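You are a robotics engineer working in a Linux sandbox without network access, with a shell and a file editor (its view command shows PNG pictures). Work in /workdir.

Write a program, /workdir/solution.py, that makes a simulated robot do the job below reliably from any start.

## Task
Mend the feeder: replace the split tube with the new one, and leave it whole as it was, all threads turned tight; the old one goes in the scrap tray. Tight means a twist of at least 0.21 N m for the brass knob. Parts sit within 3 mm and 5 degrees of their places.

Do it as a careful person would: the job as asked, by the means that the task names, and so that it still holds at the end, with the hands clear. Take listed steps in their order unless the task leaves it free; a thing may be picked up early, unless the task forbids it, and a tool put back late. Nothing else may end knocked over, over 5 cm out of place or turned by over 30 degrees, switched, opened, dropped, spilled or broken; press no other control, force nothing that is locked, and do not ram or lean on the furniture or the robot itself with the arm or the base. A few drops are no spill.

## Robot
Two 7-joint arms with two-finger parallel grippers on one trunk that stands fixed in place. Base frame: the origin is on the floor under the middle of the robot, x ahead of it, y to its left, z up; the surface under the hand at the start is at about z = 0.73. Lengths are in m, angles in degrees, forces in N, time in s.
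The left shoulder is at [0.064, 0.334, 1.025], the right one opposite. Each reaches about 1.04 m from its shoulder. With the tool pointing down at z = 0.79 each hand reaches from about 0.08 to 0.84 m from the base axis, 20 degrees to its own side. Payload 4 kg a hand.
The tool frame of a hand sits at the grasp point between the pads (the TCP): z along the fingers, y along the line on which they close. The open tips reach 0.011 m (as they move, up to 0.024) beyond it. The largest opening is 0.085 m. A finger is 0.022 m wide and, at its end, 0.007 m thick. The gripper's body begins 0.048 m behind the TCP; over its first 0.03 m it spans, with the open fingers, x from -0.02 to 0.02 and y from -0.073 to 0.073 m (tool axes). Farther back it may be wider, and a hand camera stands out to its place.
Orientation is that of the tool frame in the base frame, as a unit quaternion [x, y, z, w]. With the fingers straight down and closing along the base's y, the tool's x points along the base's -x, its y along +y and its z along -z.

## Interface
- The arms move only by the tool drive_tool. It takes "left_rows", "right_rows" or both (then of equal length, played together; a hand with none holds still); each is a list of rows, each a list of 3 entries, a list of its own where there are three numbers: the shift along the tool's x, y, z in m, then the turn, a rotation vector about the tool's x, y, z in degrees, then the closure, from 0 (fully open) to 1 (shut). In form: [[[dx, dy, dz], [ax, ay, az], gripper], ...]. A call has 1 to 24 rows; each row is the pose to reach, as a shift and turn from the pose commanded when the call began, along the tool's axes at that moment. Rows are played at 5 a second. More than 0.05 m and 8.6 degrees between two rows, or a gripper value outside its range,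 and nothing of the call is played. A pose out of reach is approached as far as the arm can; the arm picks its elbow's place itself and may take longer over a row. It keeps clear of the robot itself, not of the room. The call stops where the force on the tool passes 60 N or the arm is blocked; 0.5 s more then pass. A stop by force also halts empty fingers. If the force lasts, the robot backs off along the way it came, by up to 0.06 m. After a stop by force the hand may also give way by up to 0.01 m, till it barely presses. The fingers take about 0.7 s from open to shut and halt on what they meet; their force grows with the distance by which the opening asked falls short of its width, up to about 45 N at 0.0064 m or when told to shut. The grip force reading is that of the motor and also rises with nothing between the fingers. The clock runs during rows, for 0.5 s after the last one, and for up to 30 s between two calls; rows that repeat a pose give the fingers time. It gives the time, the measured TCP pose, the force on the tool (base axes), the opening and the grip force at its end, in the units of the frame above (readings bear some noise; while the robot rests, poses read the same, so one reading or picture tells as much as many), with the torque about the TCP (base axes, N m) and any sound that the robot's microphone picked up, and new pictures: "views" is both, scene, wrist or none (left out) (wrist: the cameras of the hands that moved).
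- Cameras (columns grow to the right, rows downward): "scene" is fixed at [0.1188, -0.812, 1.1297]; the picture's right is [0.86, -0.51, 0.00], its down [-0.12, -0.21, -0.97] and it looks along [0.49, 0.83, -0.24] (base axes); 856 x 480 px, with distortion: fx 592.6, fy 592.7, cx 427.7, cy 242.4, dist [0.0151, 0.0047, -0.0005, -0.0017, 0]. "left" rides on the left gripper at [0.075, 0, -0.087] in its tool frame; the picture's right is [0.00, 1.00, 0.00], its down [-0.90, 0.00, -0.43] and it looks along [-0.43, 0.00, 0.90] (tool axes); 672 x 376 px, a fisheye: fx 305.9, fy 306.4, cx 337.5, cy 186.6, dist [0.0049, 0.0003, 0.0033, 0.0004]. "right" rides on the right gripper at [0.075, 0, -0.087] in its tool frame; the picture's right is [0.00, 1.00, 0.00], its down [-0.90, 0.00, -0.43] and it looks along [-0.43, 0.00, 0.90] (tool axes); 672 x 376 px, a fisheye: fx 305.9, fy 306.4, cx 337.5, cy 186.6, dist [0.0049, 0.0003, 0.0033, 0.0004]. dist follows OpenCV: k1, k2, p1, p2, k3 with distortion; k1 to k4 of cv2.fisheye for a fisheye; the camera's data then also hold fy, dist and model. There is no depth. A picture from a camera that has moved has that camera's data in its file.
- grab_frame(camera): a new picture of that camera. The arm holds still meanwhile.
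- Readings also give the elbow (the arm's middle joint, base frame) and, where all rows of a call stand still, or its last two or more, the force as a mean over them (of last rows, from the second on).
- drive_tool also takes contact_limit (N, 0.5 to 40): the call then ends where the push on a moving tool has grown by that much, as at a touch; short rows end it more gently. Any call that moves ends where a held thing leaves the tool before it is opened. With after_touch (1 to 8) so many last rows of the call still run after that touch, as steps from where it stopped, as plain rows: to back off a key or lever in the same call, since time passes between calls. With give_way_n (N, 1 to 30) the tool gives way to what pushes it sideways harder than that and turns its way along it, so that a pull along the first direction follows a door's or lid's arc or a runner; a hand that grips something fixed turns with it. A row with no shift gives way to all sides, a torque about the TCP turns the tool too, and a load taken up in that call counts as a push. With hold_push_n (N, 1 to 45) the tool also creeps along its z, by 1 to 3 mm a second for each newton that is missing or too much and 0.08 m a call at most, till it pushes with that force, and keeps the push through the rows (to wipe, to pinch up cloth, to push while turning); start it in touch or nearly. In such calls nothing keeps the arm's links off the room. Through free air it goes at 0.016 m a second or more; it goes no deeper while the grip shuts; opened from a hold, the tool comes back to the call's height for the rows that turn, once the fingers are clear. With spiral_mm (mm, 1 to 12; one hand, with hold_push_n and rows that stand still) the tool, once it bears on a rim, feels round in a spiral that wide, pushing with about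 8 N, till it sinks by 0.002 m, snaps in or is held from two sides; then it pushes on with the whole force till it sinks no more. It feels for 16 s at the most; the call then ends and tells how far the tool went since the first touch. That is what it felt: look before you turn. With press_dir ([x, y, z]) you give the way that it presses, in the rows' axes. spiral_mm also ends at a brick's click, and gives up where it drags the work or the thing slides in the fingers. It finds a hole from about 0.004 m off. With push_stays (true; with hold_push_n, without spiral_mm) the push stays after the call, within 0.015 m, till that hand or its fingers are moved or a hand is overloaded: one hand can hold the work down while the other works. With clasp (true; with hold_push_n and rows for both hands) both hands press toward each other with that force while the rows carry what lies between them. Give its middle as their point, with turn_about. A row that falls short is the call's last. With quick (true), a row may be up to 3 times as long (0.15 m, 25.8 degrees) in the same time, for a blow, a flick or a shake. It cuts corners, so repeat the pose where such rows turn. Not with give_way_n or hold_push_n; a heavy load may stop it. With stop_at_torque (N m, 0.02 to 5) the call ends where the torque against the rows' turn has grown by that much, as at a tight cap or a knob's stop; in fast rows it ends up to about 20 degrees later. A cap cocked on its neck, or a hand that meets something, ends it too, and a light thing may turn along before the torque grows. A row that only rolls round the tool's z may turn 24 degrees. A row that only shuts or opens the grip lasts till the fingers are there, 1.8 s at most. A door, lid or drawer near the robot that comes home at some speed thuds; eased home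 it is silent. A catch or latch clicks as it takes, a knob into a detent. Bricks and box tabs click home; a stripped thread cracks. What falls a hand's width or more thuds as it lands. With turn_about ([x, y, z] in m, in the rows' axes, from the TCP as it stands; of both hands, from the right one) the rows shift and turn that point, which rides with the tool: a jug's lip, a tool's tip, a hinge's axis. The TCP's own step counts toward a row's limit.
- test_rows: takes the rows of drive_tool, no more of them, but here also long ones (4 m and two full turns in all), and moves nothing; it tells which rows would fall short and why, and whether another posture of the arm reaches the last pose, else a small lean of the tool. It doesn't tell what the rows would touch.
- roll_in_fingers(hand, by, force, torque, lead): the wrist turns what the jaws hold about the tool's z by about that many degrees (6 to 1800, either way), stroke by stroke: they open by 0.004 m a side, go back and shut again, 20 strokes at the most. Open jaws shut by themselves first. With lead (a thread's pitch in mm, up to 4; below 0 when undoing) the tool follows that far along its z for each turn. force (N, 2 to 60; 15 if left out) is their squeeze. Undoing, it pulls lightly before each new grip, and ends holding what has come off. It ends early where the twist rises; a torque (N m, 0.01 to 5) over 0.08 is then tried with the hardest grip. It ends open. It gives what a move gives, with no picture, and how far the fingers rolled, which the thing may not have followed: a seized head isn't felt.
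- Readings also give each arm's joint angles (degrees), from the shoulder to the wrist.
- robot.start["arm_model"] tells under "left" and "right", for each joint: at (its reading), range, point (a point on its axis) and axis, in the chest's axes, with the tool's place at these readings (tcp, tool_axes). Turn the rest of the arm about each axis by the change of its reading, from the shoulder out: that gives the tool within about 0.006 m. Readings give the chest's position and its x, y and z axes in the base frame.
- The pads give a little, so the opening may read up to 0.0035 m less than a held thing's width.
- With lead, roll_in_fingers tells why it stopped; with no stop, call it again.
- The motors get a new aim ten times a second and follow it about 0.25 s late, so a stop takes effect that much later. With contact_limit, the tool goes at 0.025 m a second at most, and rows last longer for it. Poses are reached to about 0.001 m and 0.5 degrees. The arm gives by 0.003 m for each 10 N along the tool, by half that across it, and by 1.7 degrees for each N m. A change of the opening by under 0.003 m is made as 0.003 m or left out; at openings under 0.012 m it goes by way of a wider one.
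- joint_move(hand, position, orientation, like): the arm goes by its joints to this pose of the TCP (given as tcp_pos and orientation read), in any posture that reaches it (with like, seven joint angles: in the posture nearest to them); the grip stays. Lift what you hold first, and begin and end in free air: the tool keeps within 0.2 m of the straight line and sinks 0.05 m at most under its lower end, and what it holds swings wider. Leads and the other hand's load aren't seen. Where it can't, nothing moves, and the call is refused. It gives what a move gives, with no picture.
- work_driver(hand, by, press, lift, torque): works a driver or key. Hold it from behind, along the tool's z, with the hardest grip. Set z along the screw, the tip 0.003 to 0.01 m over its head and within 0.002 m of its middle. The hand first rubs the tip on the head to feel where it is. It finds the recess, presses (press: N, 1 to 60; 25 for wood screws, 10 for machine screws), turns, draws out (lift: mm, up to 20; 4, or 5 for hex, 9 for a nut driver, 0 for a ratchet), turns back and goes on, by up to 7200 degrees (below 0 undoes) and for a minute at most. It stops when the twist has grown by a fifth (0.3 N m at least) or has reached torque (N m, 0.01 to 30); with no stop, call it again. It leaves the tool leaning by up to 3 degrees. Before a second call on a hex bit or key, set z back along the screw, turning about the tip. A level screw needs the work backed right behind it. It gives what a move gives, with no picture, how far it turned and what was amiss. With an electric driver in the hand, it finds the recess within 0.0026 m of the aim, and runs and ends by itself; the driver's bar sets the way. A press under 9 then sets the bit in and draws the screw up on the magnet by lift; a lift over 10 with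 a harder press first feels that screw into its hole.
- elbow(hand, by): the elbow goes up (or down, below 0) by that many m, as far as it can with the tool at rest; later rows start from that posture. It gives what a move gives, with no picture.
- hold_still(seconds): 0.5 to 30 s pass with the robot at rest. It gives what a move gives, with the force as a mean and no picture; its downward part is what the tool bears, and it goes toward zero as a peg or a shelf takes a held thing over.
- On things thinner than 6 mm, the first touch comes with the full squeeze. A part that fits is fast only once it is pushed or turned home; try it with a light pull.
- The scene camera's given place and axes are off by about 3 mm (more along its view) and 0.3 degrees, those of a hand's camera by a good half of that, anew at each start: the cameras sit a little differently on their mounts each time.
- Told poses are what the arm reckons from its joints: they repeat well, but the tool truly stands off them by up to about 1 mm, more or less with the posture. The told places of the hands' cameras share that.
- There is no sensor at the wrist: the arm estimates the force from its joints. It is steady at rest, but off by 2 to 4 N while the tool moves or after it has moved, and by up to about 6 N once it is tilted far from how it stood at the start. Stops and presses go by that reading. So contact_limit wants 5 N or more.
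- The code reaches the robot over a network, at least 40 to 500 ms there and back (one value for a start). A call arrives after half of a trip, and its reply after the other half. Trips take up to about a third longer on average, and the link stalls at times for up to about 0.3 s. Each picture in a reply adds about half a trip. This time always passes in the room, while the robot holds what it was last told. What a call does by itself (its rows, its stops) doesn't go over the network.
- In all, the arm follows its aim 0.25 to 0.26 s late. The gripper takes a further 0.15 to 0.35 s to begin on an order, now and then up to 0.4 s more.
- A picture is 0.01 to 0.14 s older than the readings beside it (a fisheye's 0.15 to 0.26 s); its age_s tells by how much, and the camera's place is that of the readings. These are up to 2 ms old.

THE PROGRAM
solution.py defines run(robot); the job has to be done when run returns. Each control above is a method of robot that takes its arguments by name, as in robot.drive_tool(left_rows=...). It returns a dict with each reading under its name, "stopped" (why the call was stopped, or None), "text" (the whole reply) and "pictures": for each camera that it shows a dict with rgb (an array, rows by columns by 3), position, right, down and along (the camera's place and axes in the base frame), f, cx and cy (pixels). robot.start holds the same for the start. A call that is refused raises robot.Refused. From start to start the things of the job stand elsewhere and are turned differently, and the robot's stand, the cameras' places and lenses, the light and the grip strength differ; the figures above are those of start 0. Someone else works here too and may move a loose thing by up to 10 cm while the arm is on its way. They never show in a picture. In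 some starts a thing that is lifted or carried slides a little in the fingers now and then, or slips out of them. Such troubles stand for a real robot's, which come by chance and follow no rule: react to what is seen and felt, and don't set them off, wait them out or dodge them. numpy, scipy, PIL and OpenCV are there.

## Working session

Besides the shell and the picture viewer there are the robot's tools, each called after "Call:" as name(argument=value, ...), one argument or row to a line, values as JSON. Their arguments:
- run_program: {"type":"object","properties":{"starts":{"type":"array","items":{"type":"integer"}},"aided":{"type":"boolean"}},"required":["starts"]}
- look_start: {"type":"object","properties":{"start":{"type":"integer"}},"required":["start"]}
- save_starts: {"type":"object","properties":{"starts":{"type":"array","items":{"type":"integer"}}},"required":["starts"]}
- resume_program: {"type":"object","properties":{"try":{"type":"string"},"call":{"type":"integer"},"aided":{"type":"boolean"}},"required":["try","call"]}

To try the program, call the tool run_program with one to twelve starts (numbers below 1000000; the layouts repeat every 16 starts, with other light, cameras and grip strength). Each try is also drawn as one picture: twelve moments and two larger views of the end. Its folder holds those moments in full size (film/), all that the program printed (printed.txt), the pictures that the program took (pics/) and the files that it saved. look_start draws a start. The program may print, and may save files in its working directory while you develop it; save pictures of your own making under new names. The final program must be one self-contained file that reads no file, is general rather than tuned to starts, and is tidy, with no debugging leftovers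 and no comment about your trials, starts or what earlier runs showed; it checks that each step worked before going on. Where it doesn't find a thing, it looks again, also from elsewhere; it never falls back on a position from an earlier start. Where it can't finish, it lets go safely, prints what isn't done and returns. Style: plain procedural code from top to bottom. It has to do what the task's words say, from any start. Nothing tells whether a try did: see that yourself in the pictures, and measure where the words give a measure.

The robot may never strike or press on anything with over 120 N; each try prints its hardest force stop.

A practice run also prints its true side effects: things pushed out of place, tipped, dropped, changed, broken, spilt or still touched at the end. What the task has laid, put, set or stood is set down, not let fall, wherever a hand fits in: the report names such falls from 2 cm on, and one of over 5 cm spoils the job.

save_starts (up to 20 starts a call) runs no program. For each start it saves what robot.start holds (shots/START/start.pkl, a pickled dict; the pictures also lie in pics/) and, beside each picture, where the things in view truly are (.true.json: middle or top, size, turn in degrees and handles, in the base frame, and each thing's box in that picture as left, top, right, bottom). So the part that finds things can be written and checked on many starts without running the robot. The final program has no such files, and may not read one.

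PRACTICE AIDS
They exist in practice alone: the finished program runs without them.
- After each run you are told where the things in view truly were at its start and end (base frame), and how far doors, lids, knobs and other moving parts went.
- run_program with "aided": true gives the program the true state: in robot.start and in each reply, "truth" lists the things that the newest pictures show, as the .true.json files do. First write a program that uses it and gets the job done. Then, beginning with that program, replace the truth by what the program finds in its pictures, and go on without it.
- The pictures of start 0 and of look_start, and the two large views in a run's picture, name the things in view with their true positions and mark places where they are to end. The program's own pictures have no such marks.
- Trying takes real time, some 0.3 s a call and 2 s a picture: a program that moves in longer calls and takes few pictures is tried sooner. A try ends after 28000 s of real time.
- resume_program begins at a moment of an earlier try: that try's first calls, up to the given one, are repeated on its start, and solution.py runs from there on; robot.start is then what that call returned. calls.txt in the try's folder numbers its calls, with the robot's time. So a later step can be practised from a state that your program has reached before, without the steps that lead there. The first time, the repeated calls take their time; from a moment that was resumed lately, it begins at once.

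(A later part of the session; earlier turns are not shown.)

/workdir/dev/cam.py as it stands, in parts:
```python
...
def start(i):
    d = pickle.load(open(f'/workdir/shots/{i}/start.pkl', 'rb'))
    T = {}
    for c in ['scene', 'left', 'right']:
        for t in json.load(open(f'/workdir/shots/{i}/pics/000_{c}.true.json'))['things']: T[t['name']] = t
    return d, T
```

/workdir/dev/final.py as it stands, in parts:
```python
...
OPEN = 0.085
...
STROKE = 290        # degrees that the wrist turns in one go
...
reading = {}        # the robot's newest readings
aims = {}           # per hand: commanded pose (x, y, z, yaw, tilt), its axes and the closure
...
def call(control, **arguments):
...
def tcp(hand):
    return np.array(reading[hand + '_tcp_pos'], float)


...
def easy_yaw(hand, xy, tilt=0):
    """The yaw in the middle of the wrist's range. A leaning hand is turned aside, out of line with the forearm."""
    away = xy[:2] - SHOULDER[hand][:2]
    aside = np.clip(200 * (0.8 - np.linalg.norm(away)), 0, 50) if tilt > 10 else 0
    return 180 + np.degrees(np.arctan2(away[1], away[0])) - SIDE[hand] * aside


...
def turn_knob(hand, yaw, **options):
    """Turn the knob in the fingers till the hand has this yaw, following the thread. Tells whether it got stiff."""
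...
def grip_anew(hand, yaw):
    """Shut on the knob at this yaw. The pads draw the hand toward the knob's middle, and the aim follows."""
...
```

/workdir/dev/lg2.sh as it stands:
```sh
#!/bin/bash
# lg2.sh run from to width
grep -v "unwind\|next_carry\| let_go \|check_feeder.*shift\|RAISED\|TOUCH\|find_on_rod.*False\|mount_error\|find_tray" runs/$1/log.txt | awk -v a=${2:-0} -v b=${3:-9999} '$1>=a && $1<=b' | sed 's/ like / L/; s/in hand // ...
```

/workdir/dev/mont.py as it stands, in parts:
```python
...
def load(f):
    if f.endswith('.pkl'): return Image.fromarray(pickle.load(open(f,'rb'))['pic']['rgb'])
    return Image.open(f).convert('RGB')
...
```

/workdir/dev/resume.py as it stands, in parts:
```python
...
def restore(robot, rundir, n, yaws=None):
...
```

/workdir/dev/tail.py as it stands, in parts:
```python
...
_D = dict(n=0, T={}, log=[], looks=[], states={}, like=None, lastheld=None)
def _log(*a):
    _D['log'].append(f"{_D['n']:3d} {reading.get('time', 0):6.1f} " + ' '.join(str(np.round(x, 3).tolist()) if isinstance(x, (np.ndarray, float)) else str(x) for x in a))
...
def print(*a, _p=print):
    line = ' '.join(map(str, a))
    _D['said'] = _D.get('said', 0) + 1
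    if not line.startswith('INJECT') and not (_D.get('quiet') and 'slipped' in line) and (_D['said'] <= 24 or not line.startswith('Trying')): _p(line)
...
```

Call:
run_program(
  starts=[60,61,62,63,64,65,66,67,68,69,70,71],
  aided=true,
)

```text
start 60: the program ran to its end; ended at 641 s after 358 calls; force stops 0; side effects: none; picture: runs/032_start60/film.png
truly, at the start (base frame, m): feeder dish middle [0.678, -0.065, 0.819], turned -96.0 degrees; new tube middle [0.629, -0.262, 0.78], turned -63.0 degrees; copper roof middle [0.678, -0.065, 0.875], turned -96.0 degrees; brass knob middle [0.678, -0.065, 0.909], turned -96.0 degrees; split tube middle [0.678, -0.065, 0.79], turned -96.0 degrees; feeder scrap top [0.63, 0.25, 0.734], turned -90.0 degrees; scrap tray middle [0.63, 0.25, 0.747], turned -90.0 degrees
truly, at the end (base frame, m): feeder dish middle [0.678, -0.065, 0.819], turned -96.0 degrees; new tube middle [0.677, -0.065, 0.79], turned -86.0 degrees; copper roof middle [0.678, -0.065, 0.875], turned -89.0 degrees; brass knob middle [0.678, -0.065, 0.909], turned -97.0 degrees; split tube middle [0.636, 0.255, 0.784], turned -105.0 degrees; feeder scrap top [0.63, 0.25, 0.734], turned -90.0 degrees; scrap tray middle [0.63, 0.25, 0.747], turned -90.0 degrees
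Trying again: the knob is not tight yet
The feeder is mended and the split tube is in the scrap tray.
time 640 calls 358 spirals 1

start 61: the program ran to its end; ended at 637 s after 345 calls; force stops 0; side effects: none; picture: runs/032_start61/film.png
truly, at the start (base frame, m): feeder dish middle [0.698, -0.168, 0.819], turned -94.0 degrees; new tube middle [0.556, -0.198, 0.78], turned -69.0 degrees; copper roof middle [0.698, -0.168, 0.875], turned -94.0 degrees; brass knob middle [0.698, -0.168, 0.909], turned -94.0 degrees; split tube middle [0.698, -0.168, 0.79], turned -94.0 degrees; feeder scrap top [0.73, 0.15, 0.734], turned -90.0 degrees; scrap tray middle [0.73, 0.15, 0.747], turned -90.0 degrees
truly, at the end (base frame, m): feeder dish middle [0.698, -0.168, 0.819], turned -94.0 degrees; new tube middle [0.699, -0.168, 0.79], turned -91.0 degrees; copper roof middle [0.699, -0.168, 0.875], turned -88.0 degrees; brass knob middle [0.698, -0.168, 0.909], turned -113.0 degrees; split tube middle [0.734, 0.152, 0.784], turned -103.0 degrees; feeder scrap top [0.73, 0.15, 0.734], turned -90.0 degrees
The feeder is mended and the split tube is in the scrap tray.
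time 636 calls 345 spirals 1

start 62: the program ran to its end; ended at 644 s after 379 calls; force stops 0; side effects: none; picture: runs/032_start62/film.png
truly, at the start (base frame, m): feeder dish middle [0.723, -0.177, 0.819], turned -4.0 degrees; new tube middle [0.665, -0.433, 0.78], turned 66.0 degrees; wooden collar middle [0.723, -0.177, 0.843], turned -4.0 degrees; copper roof middle [0.723, -0.177, 0.875], turned -4.0 degrees; brass knob middle [0.723, -0.177, 0.909], turned -4.0 degrees; split tube middle [0.723, -0.177, 0.79], turned -4.0 degrees; feeder scrap top [0.73, 0.15, 0.734], turned -90.0 degrees
truly, at the end (base frame, m): feeder dish middle [0.723, -0.178, 0.819], turned -4.0 degrees; new tube middle [0.723, -0.179, 0.79], turned 73.0 degrees; wooden collar middle [0.724, -0.178, 0.843], turned 13.0 degrees; copper roof middle [0.724, -0.178, 0.875], turned -9.0 degrees; brass knob middle [0.723, -0.178, 0.909], turned -20.0 degrees; split tube middle [0.741, 0.153, 0.784], turned -2.0 degrees; feeder scrap top [0.73, 0.15, 0.734], turned -90.0 degrees
Trying again: the collar slipped out of the fingers
Trying again: the knob slipped out of the fingers
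The feeder is mended and the split tube is in the scrap tray.
time 644 calls 379 spirals 0

start 63: the program ran to its end; ended at 668 s after 339 calls; force stops 0; side effects: none; picture: runs/032_start63/film.png
truly, at the start (base frame, m): feeder dish middle [0.536, -0.055, 0.819], turned -77.0 degrees; new tube middle [0.703, -0.103, 0.78], turned 41.0 degrees; copper roof middle [0.536, -0.055, 0.875], turned -77.0 degrees; brass knob middle [0.536, -0.055, 0.909], turned -77.0 degrees; split tube middle [0.536, -0.055, 0.79], turned -77.0 degrees; feeder scrap top [0.63, 0.25, 0.734], turned -90.0 degrees; scrap tray middle [0.63, 0.25, 0.747], turned -90.0 degrees
truly, at the end (base frame, m): feeder dish middle [0.537, -0.055, 0.819], turned -77.0 degrees; new tube middle [0.538, -0.055, 0.79], turned 81.0 degrees; copper roof middle [0.537, -0.055, 0.875], turned -67.0 degrees; brass knob middle [0.537, -0.055, 0.909], turned -100.0 degrees; split tube middle [0.634, 0.255, 0.784], turned -49.0 degrees; feeder scrap top [0.63, 0.25, 0.734], turned -90.0 degrees; scrap tray middle [0.63, 0.25, 0.747], turned -90.0 degrees
The feeder is mended and the split tube is in the scrap tray.
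time 666 calls 339 spirals 1

start 64: the program ran to its end; ended at 621 s after 356 calls; force stops 0; side effects: none; picture: runs/032_start64/film.png
truly, at the start (base frame, m): feeder dish middle [0.581, -0.167, 0.819], turned -157.0 degrees; new tube middle [0.538, -0.373, 0.78], turned 92.0 degrees; copper roof middle [0.581, -0.167, 0.875], turned -157.0 degrees; brass knob middle [0.581, -0.167, 0.909], turned -157.0 degrees; split tube middle [0.581, -0.167, 0.79], turned -157.0 degrees; feeder scrap top [0.63, 0.2, 0.734], turned -90.0 degrees; scrap tray middle [0.63, 0.2, 0.747], turned -90.0 degrees
truly, at the end (base frame, m): feeder dish middle [0.581, -0.167, 0.819], turned -157.0 degrees; new tube middle [0.582, -0.168, 0.79], turned 114.0 degrees; copper roof middle [0.582, -0.167, 0.875], turned -139.0 degrees; brass knob middle [0.581, -0.167, 0.909], turned -164.0 degrees; split tube middle [0.637, 0.204, 0.784], turned -149.0 degrees; feeder scrap top [0.63, 0.2, 0.734], turned -90.0 degrees
The feeder is mended and the split tube is in the scrap tray.
time 620 calls 356 spirals 0

start 65: the program ran to its end; ended at 651 s after 354 calls; force stops 0; side effects: none; picture: runs/032_start65/film.png
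truly, at the start (base frame, m): feeder dish middle [0.509, 0.07, 0.819], turned -78.0 degrees; new tube middle [0.521, -0.095, 0.78], turned 131.0 degrees; copper roof middle [0.509, 0.07, 0.875], turned -78.0 degrees; brass knob middle [0.509, 0.07, 0.909], turned -78.0 degrees; split tube middle [0.509, 0.07, 0.79], turned -78.0 degrees; feeder scrap top [0.63, 0.3, 0.734], turned -90.0 degrees
truly, at the end (base frame, m): feeder dish middle [0.51, 0.061, 0.819], turned -63.0 degrees; new tube middle [0.511, 0.062, 0.79], turned 135.0 degrees; copper roof middle [0.51, 0.061, 0.875], turned -54.0 degrees; brass knob middle [0.51, 0.061, 0.909], turned -126.0 degrees; split tube middle [0.636, 0.299, 0.784], turned -32.0 degrees; feeder scrap top [0.63, 0.3, 0.734], turned -90.0 degrees; scrap tray middle [0.63, 0.3, 0.747], turned -90.0 degrees
The feeder is mended and the split tube is in the scrap tray.
time 650 calls 354 spirals 1

start 66: the program ran to its end; ended at 612 s after 349 calls; force stops 0; side effects: none; picture: runs/032_start66/film.png
truly, at the start (base frame, m): feeder dish middle [0.532, -0.07, 0.819], turned -79.0 degrees; new tube middle [0.488, -0.253, 0.78], turned 12.0 degrees; copper roof middle [0.532, -0.07, 0.875], turned -79.0 degrees; brass knob middle [0.532, -0.07, 0.909], turned -79.0 degrees; split tube middle [0.532, -0.07, 0.79], turned -79.0 degrees; feeder scrap top [0.63, 0.3, 0.734], turned -90.0 degrees
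truly, at the end (base frame, m): feeder dish middle [0.532, -0.07, 0.819], turned -79.0 degrees; new tube middle [0.533, -0.069, 0.79], turned 31.0 degrees; copper roof middle [0.532, -0.07, 0.875], turned -70.0 degrees; brass knob middle [0.532, -0.07, 0.909], turned -98.0 degrees; split tube middle [0.638, 0.301, 0.784], turned -46.0 degrees; feeder scrap top [0.63, 0.3, 0.734], turned -90.0 degrees; scrap tray middle [0.63, 0.3, 0.747], turned -90.0 degrees
The feeder is mended and the split tube is in the scrap tray.
time 611 calls 349 spirals 0

start 67: the program ran to its end; ended at 673 s after 352 calls; force stops 0; side effects: none; picture: runs/032_start67/film.png
truly, at the start (base frame, m): feeder dish middle [0.654, 0.028, 0.819], turned -138.0 degrees; new tube middle [0.644, -0.195, 0.78], turned 147.0 degrees; wooden collar middle [0.654, 0.028, 0.843], turned -138.0 degrees; copper roof middle [0.654, 0.028, 0.875], turned -138.0 degrees; brass knob middle [0.654, 0.028, 0.909], turned -138.0 degrees; split tube middle [0.654, 0.028, 0.79], turned -138.0 degrees; feeder scrap top [0.73, 0.25, 0.734], turned -90.0 degrees
truly, at the end (base frame, m): feeder dish middle [0.654, 0.027, 0.819], turned -138.0 degrees; new tube middle [0.655, 0.027, 0.79], turned 149.0 degrees; wooden collar middle [0.654, 0.028, 0.843], turned -136.0 degrees; copper roof middle [0.655, 0.028, 0.875], turned -140.0 degrees; brass knob middle [0.654, 0.027, 0.909], turned -156.0 degrees; split tube middle [0.736, 0.255, 0.784], turned -111.0 degrees; feeder scrap top [0.73, 0.25, 0.734], turned -90.0 degrees
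The feeder is mended and the split tube is in the scrap tray.
time 672 calls 352 spirals 1

start 68: the program ran to its end; ended at 645 s after 348 calls; force stops 0; side effects: none; picture: runs/032_start68/film.png
truly, at the start (base frame, m): feeder dish middle [0.615, -0.081, 0.819], turned -164.0 degrees; new tube middle [0.794, -0.117, 0.78], turned 178.0 degrees; copper roof middle [0.615, -0.081, 0.875], turned -164.0 degrees; brass knob middle [0.615, -0.081, 0.909], turned -164.0 degrees; split tube middle [0.615, -0.081, 0.79], turned -164.0 degrees; feeder scrap top [0.73, 0.3, 0.734], turned -90.0 degrees
truly, at the end (base frame, m): feeder dish middle [0.615, -0.081, 0.819], turned -164.0 degrees; new tube middle [0.615, -0.079, 0.79], turned -145.0 degrees; copper roof middle [0.614, -0.08, 0.875], turned -161.0 degrees; brass knob middle [0.615, -0.081, 0.909], turned 165.0 degrees; split tube middle [0.735, 0.303, 0.784], turned -135.0 degrees; feeder scrap top [0.73, 0.3, 0.734], turned -90.0 degrees
The feeder is mended and the split tube is in the scrap tray.
time 644 calls 348 spirals 0

start 69: the program ran to its end; ended at 602 s after 343 calls; force stops 0; side effects: none; picture: runs/032_start69/film.png
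truly, at the start (base frame, m): feeder dish middle [0.637, 0.056, 0.819], turned -139.0 degrees; new tube middle [0.624, -0.141, 0.78], turned -14.0 degrees; copper roof middle [0.637, 0.056, 0.875], turned -139.0 degrees; brass knob middle [0.637, 0.056, 0.909], turned -139.0 degrees; split tube middle [0.637, 0.056, 0.79], turned -139.0 degrees; feeder scrap top [0.68, 0.35, 0.734], turned -90.0 degrees; scrap tray middle [0.68, 0.35, 0.747], turned -90.0 degrees
truly, at the end (base frame, m): feeder dish middle [0.637, 0.056, 0.819], turned -139.0 degrees; new tube middle [0.638, 0.055, 0.79], turned -18.0 degrees; copper roof middle [0.638, 0.056, 0.875], turned -138.0 degrees; brass knob middle [0.637, 0.056, 0.909], turned -150.0 degrees; split tube middle [0.686, 0.357, 0.784], turned -116.0 degrees; feeder scrap top [0.68, 0.35, 0.734], turned -90.0 degrees; scrap tray middle [0.68, 0.35, 0.747], turned -90.0 degrees
The feeder is mended and the split tube is in the scrap tray.
time 601 calls 343 spirals 1

start 70: the program ran to its end; ended at 604 s after 345 calls; force stops 0; side effects: none; picture: runs/032_start70/film.png
truly, at the start (base frame, m): feeder dish middle [0.482, -0.066, 0.819], turned -111.0 degrees; new tube middle [0.635, -0.39, 0.78], turned 8.0 degrees; copper roof middle [0.482, -0.066, 0.875], turned -111.0 degrees; brass knob middle [0.482, -0.066, 0.909], turned -111.0 degrees; split tube middle [0.482, -0.066, 0.79], turned -111.0 degrees; feeder scrap top [0.63, 0.15, 0.734], turned -90.0 degrees
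truly, at the end (base frame, m): feeder dish middle [0.483, -0.066, 0.819], turned -110.0 degrees; new tube middle [0.483, -0.067, 0.79], turned 50.0 degrees; copper roof middle [0.483, -0.067, 0.875], turned -102.0 degrees; brass knob middle [0.483, -0.066, 0.909], turned -140.0 degrees; split tube middle [0.636, 0.155, 0.784], turned -83.0 degrees; feeder scrap top [0.63, 0.15, 0.734], turned -90.0 degrees; bird feeder leaflet middle [0.831, -0.286, 0.863], turned -85.0 degrees
The feeder is mended and the split tube is in the scrap tray.
time 604 calls 345 spirals 1

start 71: the program ran to its end; ended at 559 s after 341 calls; force stops 0; side effects: none; picture: runs/032_start71/film.png
truly, at the start (base frame, m): feeder dish middle [0.548, -0.142, 0.819], turned -151.0 degrees; new tube middle [0.729, -0.215, 0.78], turned -132.0 degrees; copper roof middle [0.548, -0.142, 0.875], turned -151.0 degrees; brass knob middle [0.548, -0.142, 0.909], turned -151.0 degrees; split tube middle [0.548, -0.142, 0.79], turned -151.0 degrees; feeder scrap top [0.68, 0.2, 0.734], turned -90.0 degrees
truly, at the end (base frame, m): feeder dish middle [0.548, -0.142, 0.819], turned -152.0 degrees; new tube middle [0.549, -0.141, 0.79], turned -91.0 degrees; copper roof middle [0.548, -0.143, 0.875], turned -136.0 degrees; brass knob middle [0.548, -0.142, 0.909], turned -163.0 degrees; split tube middle [0.683, 0.207, 0.784], turned -132.0 degrees; feeder scrap top [0.68, 0.2, 0.734], turned -90.0 degrees
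The feeder is mended and the split tube is in the scrap tray.
time 559 calls 341 spirals 0
```

```bash
cd /workdir && grep -n "MOVED feeder\|MOVED.*dish" runs/032_*/log.txt | cut -c1-150; dev/lg2.sh 032_start65 0 400 175 | tail -50
```

```text
runs/032_start65/log.txt:17: 55   91.3 MOVED feeder dish [0.509, 0.07, 0.819] [0.506, 0.063, 0.82] 0
runs/032_start65/log.txt:21: 83  175.1 MOVED feeder dish [0.505, 0.057, 0.82] [0.508, 0.06, 0.821] 1
 55   91.3 MOVED brass knob [0.509, 0.07, 0.909] [0.507, 0.063, 0.911] 0
 55   91.3 MOVED split tube [0.509, 0.07, 0.79] [0.506, 0.063, 0.79] 0
 83  175.1 MOVED feeder dish [0.505, 0.057, 0.82] [0.508, 0.06, 0.821] 1
 83  175.1 MOVED copper roof [0.505, 0.058, 0.875] [0.508, 0.061, 0.877] 1
 83  175.1 MOVED brass knob [0.505, 0.058, 0.916] [0.507, 0.062, 0.918] 1
 83  175.1 MOVED split tube [0.505, 0.057, 0.79] [0.508, 0.059, 0.792] 1
 86  178.8 MOVED brass knob [0.507, 0.062, 0.918] [0.509, 0.058, 0.916] 0
 92  193.4 pick knob table True left [0.507, 0.059, 0.946, 294.216, -0.288] later 0 err [8.0, 1.3, 0.8] tilt 1 [67.3, 51.9, 77.7, 80.9, -50.3, 86.4, -106.5] 
103  214.3 check knob shift 12.8 L0.774 err [-0.3, -0.4, 0.6] tilt 0 table 
107  219.2 check roof shift 11.6 L0.908 err [0.6, 0.1, 0.0] tilt 0 rod 
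109  220.6 check roof shift 0.0 L0.865 err [0.6, 0.0, 0.0] tilt 0 rod 
117  231.5 pick roof table True left [0.51, 0.058, 0.918, 149.281, 0.0] later 0 err [0.3, -0.3, 0.3] tilt 0 [54.1, 40.1, 41.3, 81.4, -27.1, 69.3, 20.9] 
127  248.3 check roof shift 2.0 L0.966 err [0.0, 0.1, 0.0] tilt 0 table 
131  252.6 check collar shift 0.4 L0.894 err [1.0, -0.9, 0.0] tilt 0 rod 
133  254.2 check collar shift 0.7 L0.949 err [0.8, -0.3, 0.0] tilt 0 rod 
140  263.9 pick collar table True left [0.51, 0.059, 0.874, 148.232, 0.0] later 0 err [0.9, -0.7, -0.1] tilt 0 [52.5, 42.5, 37.7, 85.2, -27.8, 62.4, 22.6] 
150  278.7 check collar shift 1.9 L0.904 err [1.1, -0.7, 0.0] tilt 0 table 
154  283.2 check split tube shift 1.9 L0.847 err [-0.4, 1.3, 0.0] tilt 0 rod 
156  285.1 check split tube shift 1.0 L0.816 err [-0.2, 2.2, 0.0] tilt 0 rod 
166  298.7 pick split tube tray True left [0.509, 0.061, 0.838, 98.306, 40.0] later 40 err [-2.2, -0.1, -1.6] tilt 0 [2.3, 40.5, -10.8, 109.7, -63.8, 34.3, 127.3] 
176  315.4 check split tube shift 2.0 L0.837 err [-2.0, 1.1, 0.0] tilt 0 tray 
182  323.8 check new tube shift 0.4 L0.762 err [-0.8, 0.0, 0.0] tilt 0 table 
184  325.6 check new tube shift 0.5 L0.77 err [-1.2, 0.2, 0.0] tilt 0 table 
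190  335.5 pick new tube rod True right [0.52, -0.095, 0.828, 257.672, 40.0] later 40 err [-0.2, -0.4, 0.1] tilt 0 [9.9, 40.5, 6.4, 112.3, -76.7, 43.3, 138.3] 
199  353.6 push_over_rod new tube dz 0.1 err [0.9, -0.7, 0.6] tilt 1 
203  358.3 check new tube shift 3.0 L0.809 err [-1.9, -1.7, 0.0] tilt 0 rod 
209  367.3 check collar shift 0.4 L0.906 err [0.9, -0.4, 0.0] tilt 0 table 
211  369.6 check collar shift 0.9 L0.931 err [1.1, 0.5, 0.0] tilt 0 table 
219  380.2 pick collar rod True left [0.638, 0.142, 0.772, 161.353, 0.0] later 0 err [0.6, -1.0, 0.8] tilt 1 [32.3, 58.7, 30.3, 68.7, -29.2, 60.4, 18.4] 
230  395.6 push_over_rod collar dz -0.2 err [0.2, -0.1, 1.2] tilt 0 
234  400.1 check collar shift 0.6 L0.901 err [0.3, -1.1, 0.0] tilt 0 rod 
238  404.4 check roof shift 0.1 L0.968 err [0.1, 0.1, 0.0] tilt 0 table 
240  406.7 check roof shift 1.2 L0.892 err [0.1, 1.3, 0.0] tilt 0 table 
248  417.6 pick roof rod True left [0.458, 0.361, 0.796, 183.783, 0.0] later 0 err [-0.6, -0.2, 0.3] tilt 0 [19.9, 37.1, 34.7, 115.0, -32.9, 38.3, 32.1] 
257  432.2 push_over_rod roof dz 0.2 err [-0.4, -0.4, -0.2] tilt 0 
261  436.5 check roof shift 0.4 L0.913 err [0.1, 0.2, 0.0] tilt 0 rod 
265  441.4 check knob shift 0.5 L0.766 err [-0.7, -0.2, 0.6] tilt 0 table 
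267  443.8 check knob shift 0.9 L0.9 err [-0.8, 0.7, 0.6] tilt 0 table 
277  457.3 pick knob rod True left [0.489, 0.229, 0.77, 165.966, 0.0] later 0 err [-0.9, -0.5, 0.2] tilt 0 [32.9, 42.9, 29.1, 107.6, -31.7, 37.9, 28.9] 
286  485.0   ! ['the left tool went since the first touch: [-0.004, 0.0042, -0.0041]'] [0.506, 0.062, 0.932]
286  485.0 push_over_rod knob dz 0.6 err [-1.5, -0.5, 0.4] tilt 1 
290  492.2 MOVED copper roof [0.506, 0.063, 0.877] [0.51, 0.06, 0.875] 0
290  492.2 MOVED brass knob [0.506, 0.064, 0.919] [0.51, 0.061, 0.916] 0
293  494.9 check knob shift 1.2 L0.805 err [-1.7, -1.8, 0.5] tilt 0 rod 
301  510.9 check knob shift 1.3 L0.784 err [-0.7, -1.1, 0.5] tilt 0 rod 
303  512.4 check knob shift 0.2 L0.796 err [-0.8, -1.0, 0.5] tilt 0 rod 
347  642.8   ! roll_in_fingers ['fingers rolled: 72.0', 'strokes: 3', 'stopped: the twist at the wrist rose to the torque asked for'] [0.51, 0.062, 0.924]
351  647.0 check knob shift 1.1 L0.792 err [0.3, -0.7, 0.7] tilt 0 rod 
351  647.0 tighten None undone 0.0 
354  650.5 check split tube shift 6.9 L0.705 err [3.0, -3.6, 0.0] tilt 0 tray 
```

```bash
cd /workdir && sed -n 1,28p runs/032_start65/log.txt | cut -c1-200; ls runs/032_start65; sed -n 28,95p runs/032_start65/calls.txt | cut -c1-170
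```

```text
  1    9.0 unwind left 
  2   16.7 unwind right 
  6   20.1 mount_error [-1.188, -1.244, -1.633] 
 10   24.1 mount_error [0.927, -1.241, -1.749] 
 12   24.1 find_tray [0.636, 0.3] [0.077, 0.061] [0.63, 0.3, 0.734] 
 16   29.8 check_feeder roof shift 12.0 like 0.867 err [-0.2, -0.4, -0.0] tilt 0 
 18   32.0 check_feeder roof shift 0.2 like 0.858 err [-0.2, -0.6, -0.0] tilt 0 
 18   32.0 find_on_rod new tube False like 0.858 
 21   35.1 examine new tube [0.52, -0.104]
 29   48.8   sighting new tube 0.896 [0.52, -0.095, 0.78] [0.0, 0.0, 1.0] err [-0.5, 0.4, 0.0] tilt 0
 29   48.8 find new tube [0.52, -0.095, 0.78] [0.0, 0.0, 1.0] err [-0.5, 0.4, 0.0] tilt 0 table cpu 3.3
 29   48.8 next_carry ('knob', 'table') 
 35   61.4 check_feeder roof shift 0.2 like 0.844 err [-0.2, -0.4, -0.0] tilt 0 
 35   61.4 check knob shift 0.2 like 0.774 err [-0.2, -0.4, 0.5] tilt 0 rod 
 37   63.0 check_feeder roof shift 0.1 like 0.846 err [-0.1, -0.4, -0.0] tilt 0 
 37   63.0 check knob shift 0.1 like 0.77 err [-0.1, -0.4, 0.5] tilt 0 rod 
 55   91.3 MOVED feeder dish [0.509, 0.07, 0.819] [0.506, 0.063, 0.82] 0
 55   91.3 MOVED copper roof [0.509, 0.07, 0.875] [0.507, 0.063, 0.875] 0
 55   91.3 MOVED brass knob [0.509, 0.07, 0.909] [0.507, 0.063, 0.911] 0
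 55   91.3 MOVED split tube [0.509, 0.07, 0.79] [0.506, 0.063, 0.79] 0
 83  175.1 MOVED feeder dish [0.505, 0.057, 0.82] [0.508, 0.06, 0.821] 1
 83  175.1 MOVED copper roof [0.505, 0.058, 0.875] [0.508, 0.061, 0.877] 1
 83  175.1 MOVED brass knob [0.505, 0.058, 0.916] [0.507, 0.062, 0.918] 1
 83  175.1 MOVED split tube [0.505, 0.057, 0.79] [0.508, 0.059, 0.792] 1
 86  178.8 MOVED brass knob [0.507, 0.062, 0.918] [0.509, 0.058, 0.916] 0
 92  193.4 pick knob table True left [0.507, 0.059, 0.946, 294.216, -0.288] later 0 in hand err [8.0, 1.3, 0.8] tilt 1 [67.3, 51.9, 77.7, 80.9, -50.3, 86.4, -106.5] 
 99  208.7   ! drive_tool ['stopped in row 14 (left hand): TOUCH'] [0.49, 0.228, 0.758]
102  214.3 let_go left [0.492, 0.222, 0.96, 165.347, 0.0] [45.9, 28.5, 49.0, 94.7, -22.5, 67.9, 23.0] 
calls.txt
film
film.png
log.txt
looks.pkl
pics
printed.txt
solution.py
28 48.8 s drive_tool
29 49.1 s grab_frame
30 53.9 s drive_tool
31 56.7 s drive_tool
32 57.0 s test_rows
33 60.5 s drive_tool
34 61.4 s drive_tool
35 61.7 s grab_frame
36 63.0 s drive_tool
37 63.3 s grab_frame
38 63.8 s grab_frame
39 65.6 s drive_tool
40 66.5 s drive_tool
41 67.5 s drive_tool
42 68.5 s drive_tool
43 70.8 s drive_tool
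44 71.8 s drive_tool
45 72.8 s drive_tool
46 73.7 s drive_tool
47 74.7 s drive_tool
48 76.9 s drive_tool
49 79.0 s drive_tool
50 79.9 s drive_tool
51 81.3 s drive_tool
52 83.5 s drive_tool
53 85.6 s drive_tool
54 86.5 s drive_tool
55 91.3 s drive_tool
56 93.1 s drive_tool
57 98.0 s drive_tool
58 100.1 s drive_tool
59 101.1 s drive_tool
60 106.0 s drive_tool
61 108.0 s drive_tool
62 112.8 s drive_tool
63 114.2 s drive_tool
64 115.1 s drive_tool
65 120.0 s drive_tool
66 121.3 s drive_tool
67 126.2 s drive_tool
68 127.5 s drive_tool
69 132.3 s drive_tool
70 134.1 s drive_tool
71 139.0 s drive_tool
72 141.1 s drive_tool
73 142.0 s drive_tool
74 146.9 s drive_tool
75 148.7 s drive_tool
76 153.6 s drive_tool
77 155.7 s drive_tool
78 160.6 s drive_tool
79 162.4 s drive_tool
80 167.5 s drive_tool
81 169.2 s drive_tool
82 170.2 s drive_tool
83 175.1 s drive_tool
84 176.0 s drive_tool
85 177.0 s drive_tool
86 178.8 s drive_tool
87 183.7 s drive_tool
88 185.2 s drive_tool
89 186.2 s drive_tool
90 191.0 s drive_tool
91 192.0 s drive_tool
92 193.4 s drive_tool
93 193.7 s test_rows
94 194.7 s drive_tool
95 197.8 s drive_tool
```

```bash
cd /workdir && python - <<'E'
import pickle
s=pickle.load(open('shots/0/start.pkl','rb'))
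for h in ('left','right'):
    m=s['arm_model'][h]
    js=m['joints'] if isinstance(m,dict) and 'joints' in m else m
    print(h,[j['range'] for j in js] if isinstance(js,list) else js.keys())
E
for d in runs/032_start*; do grep "pick knob table" $d/log.txt | head -1 | sed "s/.*True//; s/later 0 in hand//" | cut -c1-150 | sed "s|^|${d: -2} |"; grep "pick roof table" $d/log.txt | head -1 | sed "s/.*True//; s/later 0 in hand//" | cut -c1-150| sed "s|^|   |"; done
```

```text
left dict_keys(['at', 'range', 'point', 'axis', 'slides', 'tcp', 'tool_axes'])
right dict_keys(['at', 'range', 'point', 'axis', 'slides', 'tcp', 'tool_axes'])
60  right [0.678, -0.065, 0.947, 348.805, 0.0]  err [0.6, -0.0, -0.1] tilt 0 [14.3, 62.7, -44.3, 28.6, 38.5, 95.6, 134.9] 
    right [0.678, -0.064, 0.917, 203.798, 0.0]  err [1.0, -0.8, 0.0] tilt 0 [19.4, 59.3, -14.1, 34.6, 12.0, 86.9, -3.6] 
61  right [0.698, -0.168, 0.947, 339.594, 0.0]  err [-0.3, -1.1, 1.1] tilt 1 [2.9, 59.5, -44.5, 37.0, 37.3, 91.7, 131.6] 
    right [0.699, -0.168, 0.918, 194.605, 0.0]  err [0.5, 0.3, -0.4] tilt 0 [9.8, 56.2, -14.3, 40.8, 12.1, 83.9, -4.7] 
62  right [0.723, -0.177, 0.947, 338.337, 0.0]  err [0.7, 0.3, -0.1] tilt 0 [6.9, 63.7, -35.8, 23.2, 31.6, 97.0, 138.0] 
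    right [0.724, -0.177, 0.918, 193.36, 0.0]  err [0.5, -1.2, -0.5] tilt 0 [11.1, 61.1, -7.6, 29.5, 6.5, 89.8, -1.6] 
63  right [0.536, -0.055, 0.947, 355.538, 0.0]  err [-1.4, 0.0, 0.3] tilt 0 [-0.1, 56.5, -73.9, 70.8, 53.3, 87.9, 110.8] 
    right [0.537, -0.055, 0.918, 210.535, 0.0]  err [0.9, -0.2, 0.3] tilt 0 [8.7, 45.2, -41.5, 74.1, 29.6, 71.3, -20.2] 
64  right [0.581, -0.168, 0.946, 342.788, 0.0]  err [0.0, 0.1, 0.6] tilt 0 [-12.1, 52.3, -66.4, 72.3, 47.0, 83.3, 113.5] 
    right [0.581, -0.167, 0.917, 197.896, 0.0]  err [0.3, -0.5, 0.6] tilt 0 [-0.1, 42.4, -33.0, 75.6, 23.4, 68.6, -16.6] 
65  left [0.507, 0.059, 0.946, 294.216, -0.288]  err [8.0, 1.3, 0.8] tilt 1 [67.3, 51.9, 77.7, 80.9, -50.3, 86.4, -106.5] 
    left [0.51, 0.058, 0.918, 149.281, 0.0]  err [0.3, -0.3, 0.3] tilt 0 [54.1, 40.1, 41.3, 81.4, -27.1, 69.3, 20.9] 
66  right [0.531, -0.07, 0.947, 354.474, 0.0]  err [-0.6, 0.0, -0.3] tilt 0 [-2.6, 53.8, -71.3, 73.8, 49.9, 84.8, 110.7] 
    right [0.532, -0.07, 0.918, 209.417, 0.0]  err [0.7, 0.4, -0.0] tilt 0 [8.4, 42.9, -38.2, 76.7, 26.6, 69.3, -19.1] 
67  left [0.655, 0.028, 0.947, 297.654, 0.0]  err [-0.2, 0.1, -0.4] tilt 1 [37.8, 59.4, 45.4, 33.8, -38.2, 94.9, -132.1] 
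    left [0.655, 0.029, 0.918, 152.688, 0.0]  err [0.9, -1.2, 0.5] tilt 0 [31.2, 57.0, 15.7, 38.1, -13.3, 85.8, 5.7] 
68  right [0.614, -0.081, 0.946, 349.771, 0.0]  err [0.8, -0.1, -0.3] tilt 0 [2.0, 59.4, -66.8, 54.6, 52.0, 90.9, 119.3] 
    right [0.614, -0.081, 0.918, 204.751, 0.0]  err [-1.2, -0.4, -0.3] tilt 0 [8.7, 51.9, -37.8, 58.1, 29.2, 78.5, -16.0] 
69  left [0.637, 0.056, 0.946, 299.137, 0.0]  err [-1.1, 0.1, 0.2] tilt 0 [42.7, 56.5, 54.5, 46.9, -43.0, 91.3, -125.5] 
    left [0.638, 0.056, 0.917, 154.14, 0.0]  err [1.0, -0.5, 0.1] tilt 0 [33.5, 52.8, 22.8, 48.8, -18.1, 81.3, 9.1] 
70  right [0.483, -0.066, 0.946, 357.637, 0.0]  err [-0.4, 0.4, 0.2] tilt 1 [-4.1, 53.0, -77.0, 82.6, 51.3, 84.4, 105.5] 
    right [0.483, -0.066, 0.918, 212.669, 0.0]  err [0.7, -0.8, 0.5] tilt 0 [7.0, 39.4, -42.9, 85.6, 28.2, 66.2, -22.2] 
71  right [0.548, -0.142, 0.948, 346.732, 0.0]  err [0.9, -0.0, -0.1] tilt 0 [-12.9, 56.7, -79.4, 77.0, 55.2, 88.4, 106.5] 
    right [0.548, -0.142, 0.918, 201.705, 0.0]  err [-0.8, -0.0, 0.4] tilt 0 [-4.3, 43.1, -46.3, 80.8, 31.8, 69.2, -23.7] 
```

```bash
cd /workdir && cat dev/resume.py; python - <<'E'
import pickle
s=pickle.load(open('shots/0/start.pkl','rb'))
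print(s['arm_model']['left']['range'])
E
```

```text
# ======================================================= resume harness
def restore(robot, rundir, n, yaws=None):
    x = pickle.load(open('/workdir/runs/' + rundir + '/looks.pkl', 'rb'))
    l = max((l for l in x['looks'] if l['n'] <= n), key=lambda l: l['n'])
    state.update(l['state'], leaflet=x['leaflet'], robot=robot)
    state.setdefault('taken', [])
    reading.update(l['reading']); reading.update(robot.start)
    poses.update(l['poses']); lost.update(l['lost']); _D['T'] = dict(l['T']); _D['n'] = n
    for h in SHOULDER:
        aims[h] = dict(closure=0.0)
        adopt_measured_pose(h, (yaws or {}).get(h, 180))
def _finish():
    open('log.txt', 'w').write('\n'.join(_D['log']) + '\n')
    pickle.dump(dict(looks=_D['looks'], leaflet=state.get('leaflet')), open('looks.pkl', 'wb'))
[[-175.0, 175.0], [-126.0, 126.0], [-175.0, 175.0], [2.0, 145.0], [-175.0, 175.0], [-117.0, 117.0], [-175.0, 175.0]]
```

```bash
cd /workdir && cat > dev/x1.py <<'E'

def run(robot):
    restore(robot, '032_start65', 43, dict(left=149))
    hand='left'; aims[hand]['closure']=1-0.046/OPEN
    def show(tag):
        t=_D['T']['feeder dish']; k=_D['T']['brass knob']
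        _p(tag, ((tcp(hand)-aims[hand]['pose'][:3])*1000).round(1), np.round(reading['left_joint angles']).astype(int), t['centre'], t.get('turn'), k['centre'][2], np.round(reading['left_ft_force'],0))
    import builtins; _p=builtins.print
    def truth():
        call('grab_frame', camera='scene') if False else None
    middle = easy_yaw(hand, tcp(hand))
    _p(_D['T']['feeder dish'])
    grip_anew(hand, middle - STROKE / 2 + 90); show('g0')
    for i in range(4):
        grip_anew(hand, middle - STROKE / 2); show('g')
        turn_knob(hand, middle + STROKE / 2); show('t')
E
cat dev/final.py dev/tail.py dev/resume.py dev/x1.py > solution.py
```

```text
(no output)
```

Call:
resume_program(
  try="032_start65",
  call=43,
  aided=true,
)

```text
start 65: the program ran to its end; ended at 126 s after 21 calls; force stops 0; side effects: feeder knob is still touched; picture: runs/033_start65/film.png
truly, at the start (base frame, m): feeder dish middle [0.509, 0.07, 0.819], turned -78.0 degrees; new tube middle [0.521, -0.095, 0.78], turned 131.0 degrees; copper roof middle [0.509, 0.07, 0.875], turned -78.0 degrees; brass knob middle [0.509, 0.07, 0.909], turned -78.0 degrees; split tube middle [0.509, 0.07, 0.79], turned -78.0 degrees; feeder scrap top [0.63, 0.3, 0.734], turned -90.0 degrees
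truly, at the end (base frame, m): feeder dish middle [0.508, 0.069, 0.819], turned -77.0 degrees; new tube middle [0.521, -0.095, 0.78], turned 131.0 degrees; copper roof middle [0.508, 0.069, 0.875], turned -75.0 degrees; brass knob middle [0.508, 0.069, 0.913], turned -31.0 degrees; split tube middle [0.508, 0.069, 0.79], turned -77.0 degrees; feeder scrap top [0.63, 0.3, 0.734], turned -90.0 degrees; scrap tray middle [0.63, 0.3, 0.747], turned -90.0 degrees; bird feeder leaflet middle [0.878, -0.11, 0.863], turned -87.0 degrees
{'name': 'feeder dish', 'centre': [0.509, 0.07, 0.819], 'size': [0.16, 0.156, 0.178], 'yaw': -78.0, 'tilt': 0, 'foot_top_z': [0.73, 0.908]}
g0 [ 0.1 -1.   0. ] [  1  47 -58  80  40  74  26] [0.509, 0.07, 0.819] None 0.909 [-0. -0. -1.]
g [-0.1 -0.   0.5] [ -5  62 -84  81  61  89 102] [0.509, 0.07, 0.819] None 0.909 [ 3. -0.  1.]
t [0.3 1.3 0.9] [  67   51   75   84  -50   81 -106] [0.509, 0.069, 0.819] None 0.91 [-0.  7.  0.]
g [-0.2 -0.3  0.5] [ -4  55 -73  81  52  82 107] [0.508, 0.07, 0.819] None 0.91 [-1.  3.  2.]
t [ 1.1 -0.4  2.1] [  68   55   81   84  -55   86 -103] [0.508, 0.069, 0.819] None 0.911 [0. 1. 3.]
g [-0.1 -0.3  0.2] [ -3  54 -72  80  51  81 108] [0.508, 0.069, 0.819] None 0.911 [1. 2. 3.]
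t [ 1.3 -0.6  1.5] [  67   52   76   84  -51   83 -105] [0.508, 0.069, 0.819] None 0.912 [2. 1. 0.]
g [-0.4 -0.3 -0. ] [ -4  58 -79  81  56  85 104] [0.508, 0.069, 0.819] None 0.912 [-0.  0.  0.]
t [ 1.2 -0.5  1.3] [  66   50   72   84  -48   81 -107] [0.508, 0.069, 0.819] None 0.913 [ 1. -1.  2.]
```

```bash
cd /workdir && python - <<'E'
s=open('dev/x1.py').read()
a=s.index("    _p(_D['T']")
s=s[:a]+'''    middle += reading['left_joint angles'][6]
    for S in (120,120,180,180,180,240,240):
        grip_anew(hand, middle - S / 2); show(f'g{S}')
        turn_knob(hand, middle + S / 2); show('t')
'''
open('dev/x1.py','w').write(s)
E
cat dev/final.py dev/tail.py dev/resume.py dev/x1.py > solution.py
```

```text
(no output)
```

Call:
resume_program(
  try="032_start65",
  call=43,
  aided=true,
)

```text
start 65: the program ran to its end; ended at 139 s after 31 calls; force stops 0; side effects: feeder knob is still touched; picture: runs/034_start65/film.png
truly, at the start (base frame, m): feeder dish middle [0.509, 0.07, 0.819], turned -78.0 degrees; new tube middle [0.521, -0.095, 0.78], turned 131.0 degrees; copper roof middle [0.509, 0.07, 0.875], turned -78.0 degrees; brass knob middle [0.509, 0.07, 0.909], turned -78.0 degrees; split tube middle [0.509, 0.07, 0.79], turned -78.0 degrees; feeder scrap top [0.63, 0.3, 0.734], turned -90.0 degrees
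truly, at the end (base frame, m): feeder dish middle [0.509, 0.07, 0.819], turned -78.0 degrees; new tube middle [0.521, -0.095, 0.78], turned 131.0 degrees; copper roof middle [0.509, 0.07, 0.875], turned -70.0 degrees; brass knob middle [0.509, 0.07, 0.914], turned 100.0 degrees; split tube middle [0.509, 0.07, 0.79], turned -78.0 degrees; feeder scrap top [0.63, 0.3, 0.734], turned -90.0 degrees; scrap tray middle [0.63, 0.3, 0.747], turned -90.0 degrees; bird feeder leaflet middle [0.878, -0.11, 0.863], turned -87.0 degrees
g120 [-0.2 -1.2  0.7] [ -2  51 -66  80  46  78  32] [0.509, 0.07, 0.819] None 0.909 [-1.  1.  3.]
t [ 1.  -0.   1.4] [ 43  35  22  83 -14  65 -41] [0.509, 0.07, 0.819] None 0.91 [3. 1. 4.]
g120 [-0.5 -0.8  0.3] [ -2  51 -66  81  46  78  32] [0.509, 0.07, 0.819] None 0.91 [-0. -3.  2.]
t [1.1 0.3 1.3] [ 43  35  23  83 -14  64 -42] [0.509, 0.07, 0.819] None 0.91 [2. 1. 3.]
g180 [ 0.  -0.4  0.5] [ -3  53 -69  81  49  79  60] [0.509, 0.07, 0.819] None 0.91 [ 2. -2. -0.]
t [ 1.  -0.4  1.8] [ 65  48  69  84 -45  78 -47] [0.509, 0.07, 0.819] None 0.911 [2. 1. 1.]
g180 [-0.3 -0.7 -0.2] [ -3  53 -69  80  49  80  60] [0.509, 0.07, 0.819] None 0.911 [ 3.  0. -0.]
t [ 1.2 -0.3  1. ] [ 65  48  69  84 -46  78 -48] [0.509, 0.07, 0.819] None 0.911 [ 4.  3. -2.]
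g180 [-0.1 -0.2  0.4] [ -3  53 -69  80  49  80  61] [0.509, 0.07, 0.819] None 0.911 [1. 2. 2.]
t [ 0.6 -0.6  1.6] [ 65  48  69  84 -46  78 -47] [0.509, 0.07, 0.819] None 0.912 [1. 0. 3.]
g240 [-0.5 -0.2 -0. ] [ -2  52 -67  80  47  79  92] [0.509, 0.07, 0.819] None 0.912 [-1. -0. -0.]
t [1.  0.1 1.4] [ 67  52  75  84 -50  82 -74] [0.509, 0.07, 0.819] None 0.913 [ 0.  3. -1.]
g240 [-0.4 -0.2  0.2] [ -4  55 -74  80  53  83  88] [0.509, 0.07, 0.819] None 0.913 [-2.  2.  2.]
t [ 1.1 -0.3  1.7] [ 68  53  78  84 -52  84 -73] [0.509, 0.07, 0.819] None 0.914 [-1.  3.  2.]
```

```bash
cd /workdir && cat > dev/x2.py <<'E'

_move = move
def move(hand, *a, **k):
    before = aims[hand]['pose'].copy()
    r = _move(hand, *a, **k)
    if _D['n'] >= 40:
        t=_D['T']['feeder dish']
        _log('mv', (aims[hand]['pose'] - before).round(4) * [1000, 1000, 1000, 1, 1], ((tcp(hand)-aims[hand]['pose'][:3])*1000).round(1), np.round(reading['left_joint angles']).astype(int), t['centre'], t['yaw'], np.round(reading['left_ft_force'],0), reading['left_grip_width'])
    if _D['n'] > 92: raise KeyError('stop')
    return r
E
cat dev/final.py dev/tail.py dev/x2.py > solution.py
```

```text
(no output)
```

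Call:
run_program(
  starts=[65],
  aided=true,
)

```text
start 65: the program ran to its end; ended at 201 s after 93 calls; force stops 0; side effects: none; picture: runs/035_start65/film.png
truly, at the start (base frame, m): feeder dish middle [0.509, 0.07, 0.819], turned -78.0 degrees; new tube middle [0.521, -0.095, 0.78], turned 131.0 degrees; copper roof middle [0.509, 0.07, 0.875], turned -78.0 degrees; brass knob middle [0.509, 0.07, 0.909], turned -78.0 degrees; split tube middle [0.509, 0.07, 0.79], turned -78.0 degrees; feeder scrap top [0.63, 0.3, 0.734], turned -90.0 degrees
truly, at the end (base frame, m): feeder dish middle [0.509, 0.07, 0.819], turned -77.0 degrees; new tube middle [0.521, -0.095, 0.78], turned 131.0 degrees; copper roof middle [0.509, 0.07, 0.875], turned -74.0 degrees; brass knob middle [0.499, 0.218, 0.743], turned -79.0 degrees; split tube middle [0.509, 0.07, 0.79], turned -77.0 degrees; feeder scrap top [0.63, 0.3, 0.734], turned -90.0 degrees; scrap tray middle [0.63, 0.3, 0.747], turned -90.0 degrees
Traceback (most recent call last):
  File "solution.py", line 1345, in run
    _run(robot)
    ~~~~^^^^^^^
  File "solution.py", line 1258, in run
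    mend()
    ~~~~^^
  File "solution.py", line 1242, in mend
    put(goal if pick(part, goal) else 'table')
    ~~~^^^^^^^^^^^^^^^^^^^^^^^^^^^^^^^^^^^^^^^
  File "solution.py", line 1066, in put
    let_go(hand, PARTS[part]['opening'])
    ~~~~~~^^^^^^^^^^^^^^^^^^^^^^^^^^^^^^
  File "solution.py", line 1305, in g
    r = f(*a, **k)
  File "solution.py", line 1078, in let_go
    move(hand, (x, y, max(TRAVEL, z), yaw, max(tilt, 0)), step=0.025)
    ~~~~^^^^^^^^^^^^^^^^^^^^^^^^^^^^^^^^^^^^^^^^^^^^^^^^^^^^^^^^^^^^^
  File "solution.py", line 1360, in move
    if _D['n'] > 92: raise KeyError('stop')
                     ^^^^^^^^^^^^^^^^^^^^^^
KeyError: 'stop'

time 201 calls 93 spirals 0
```

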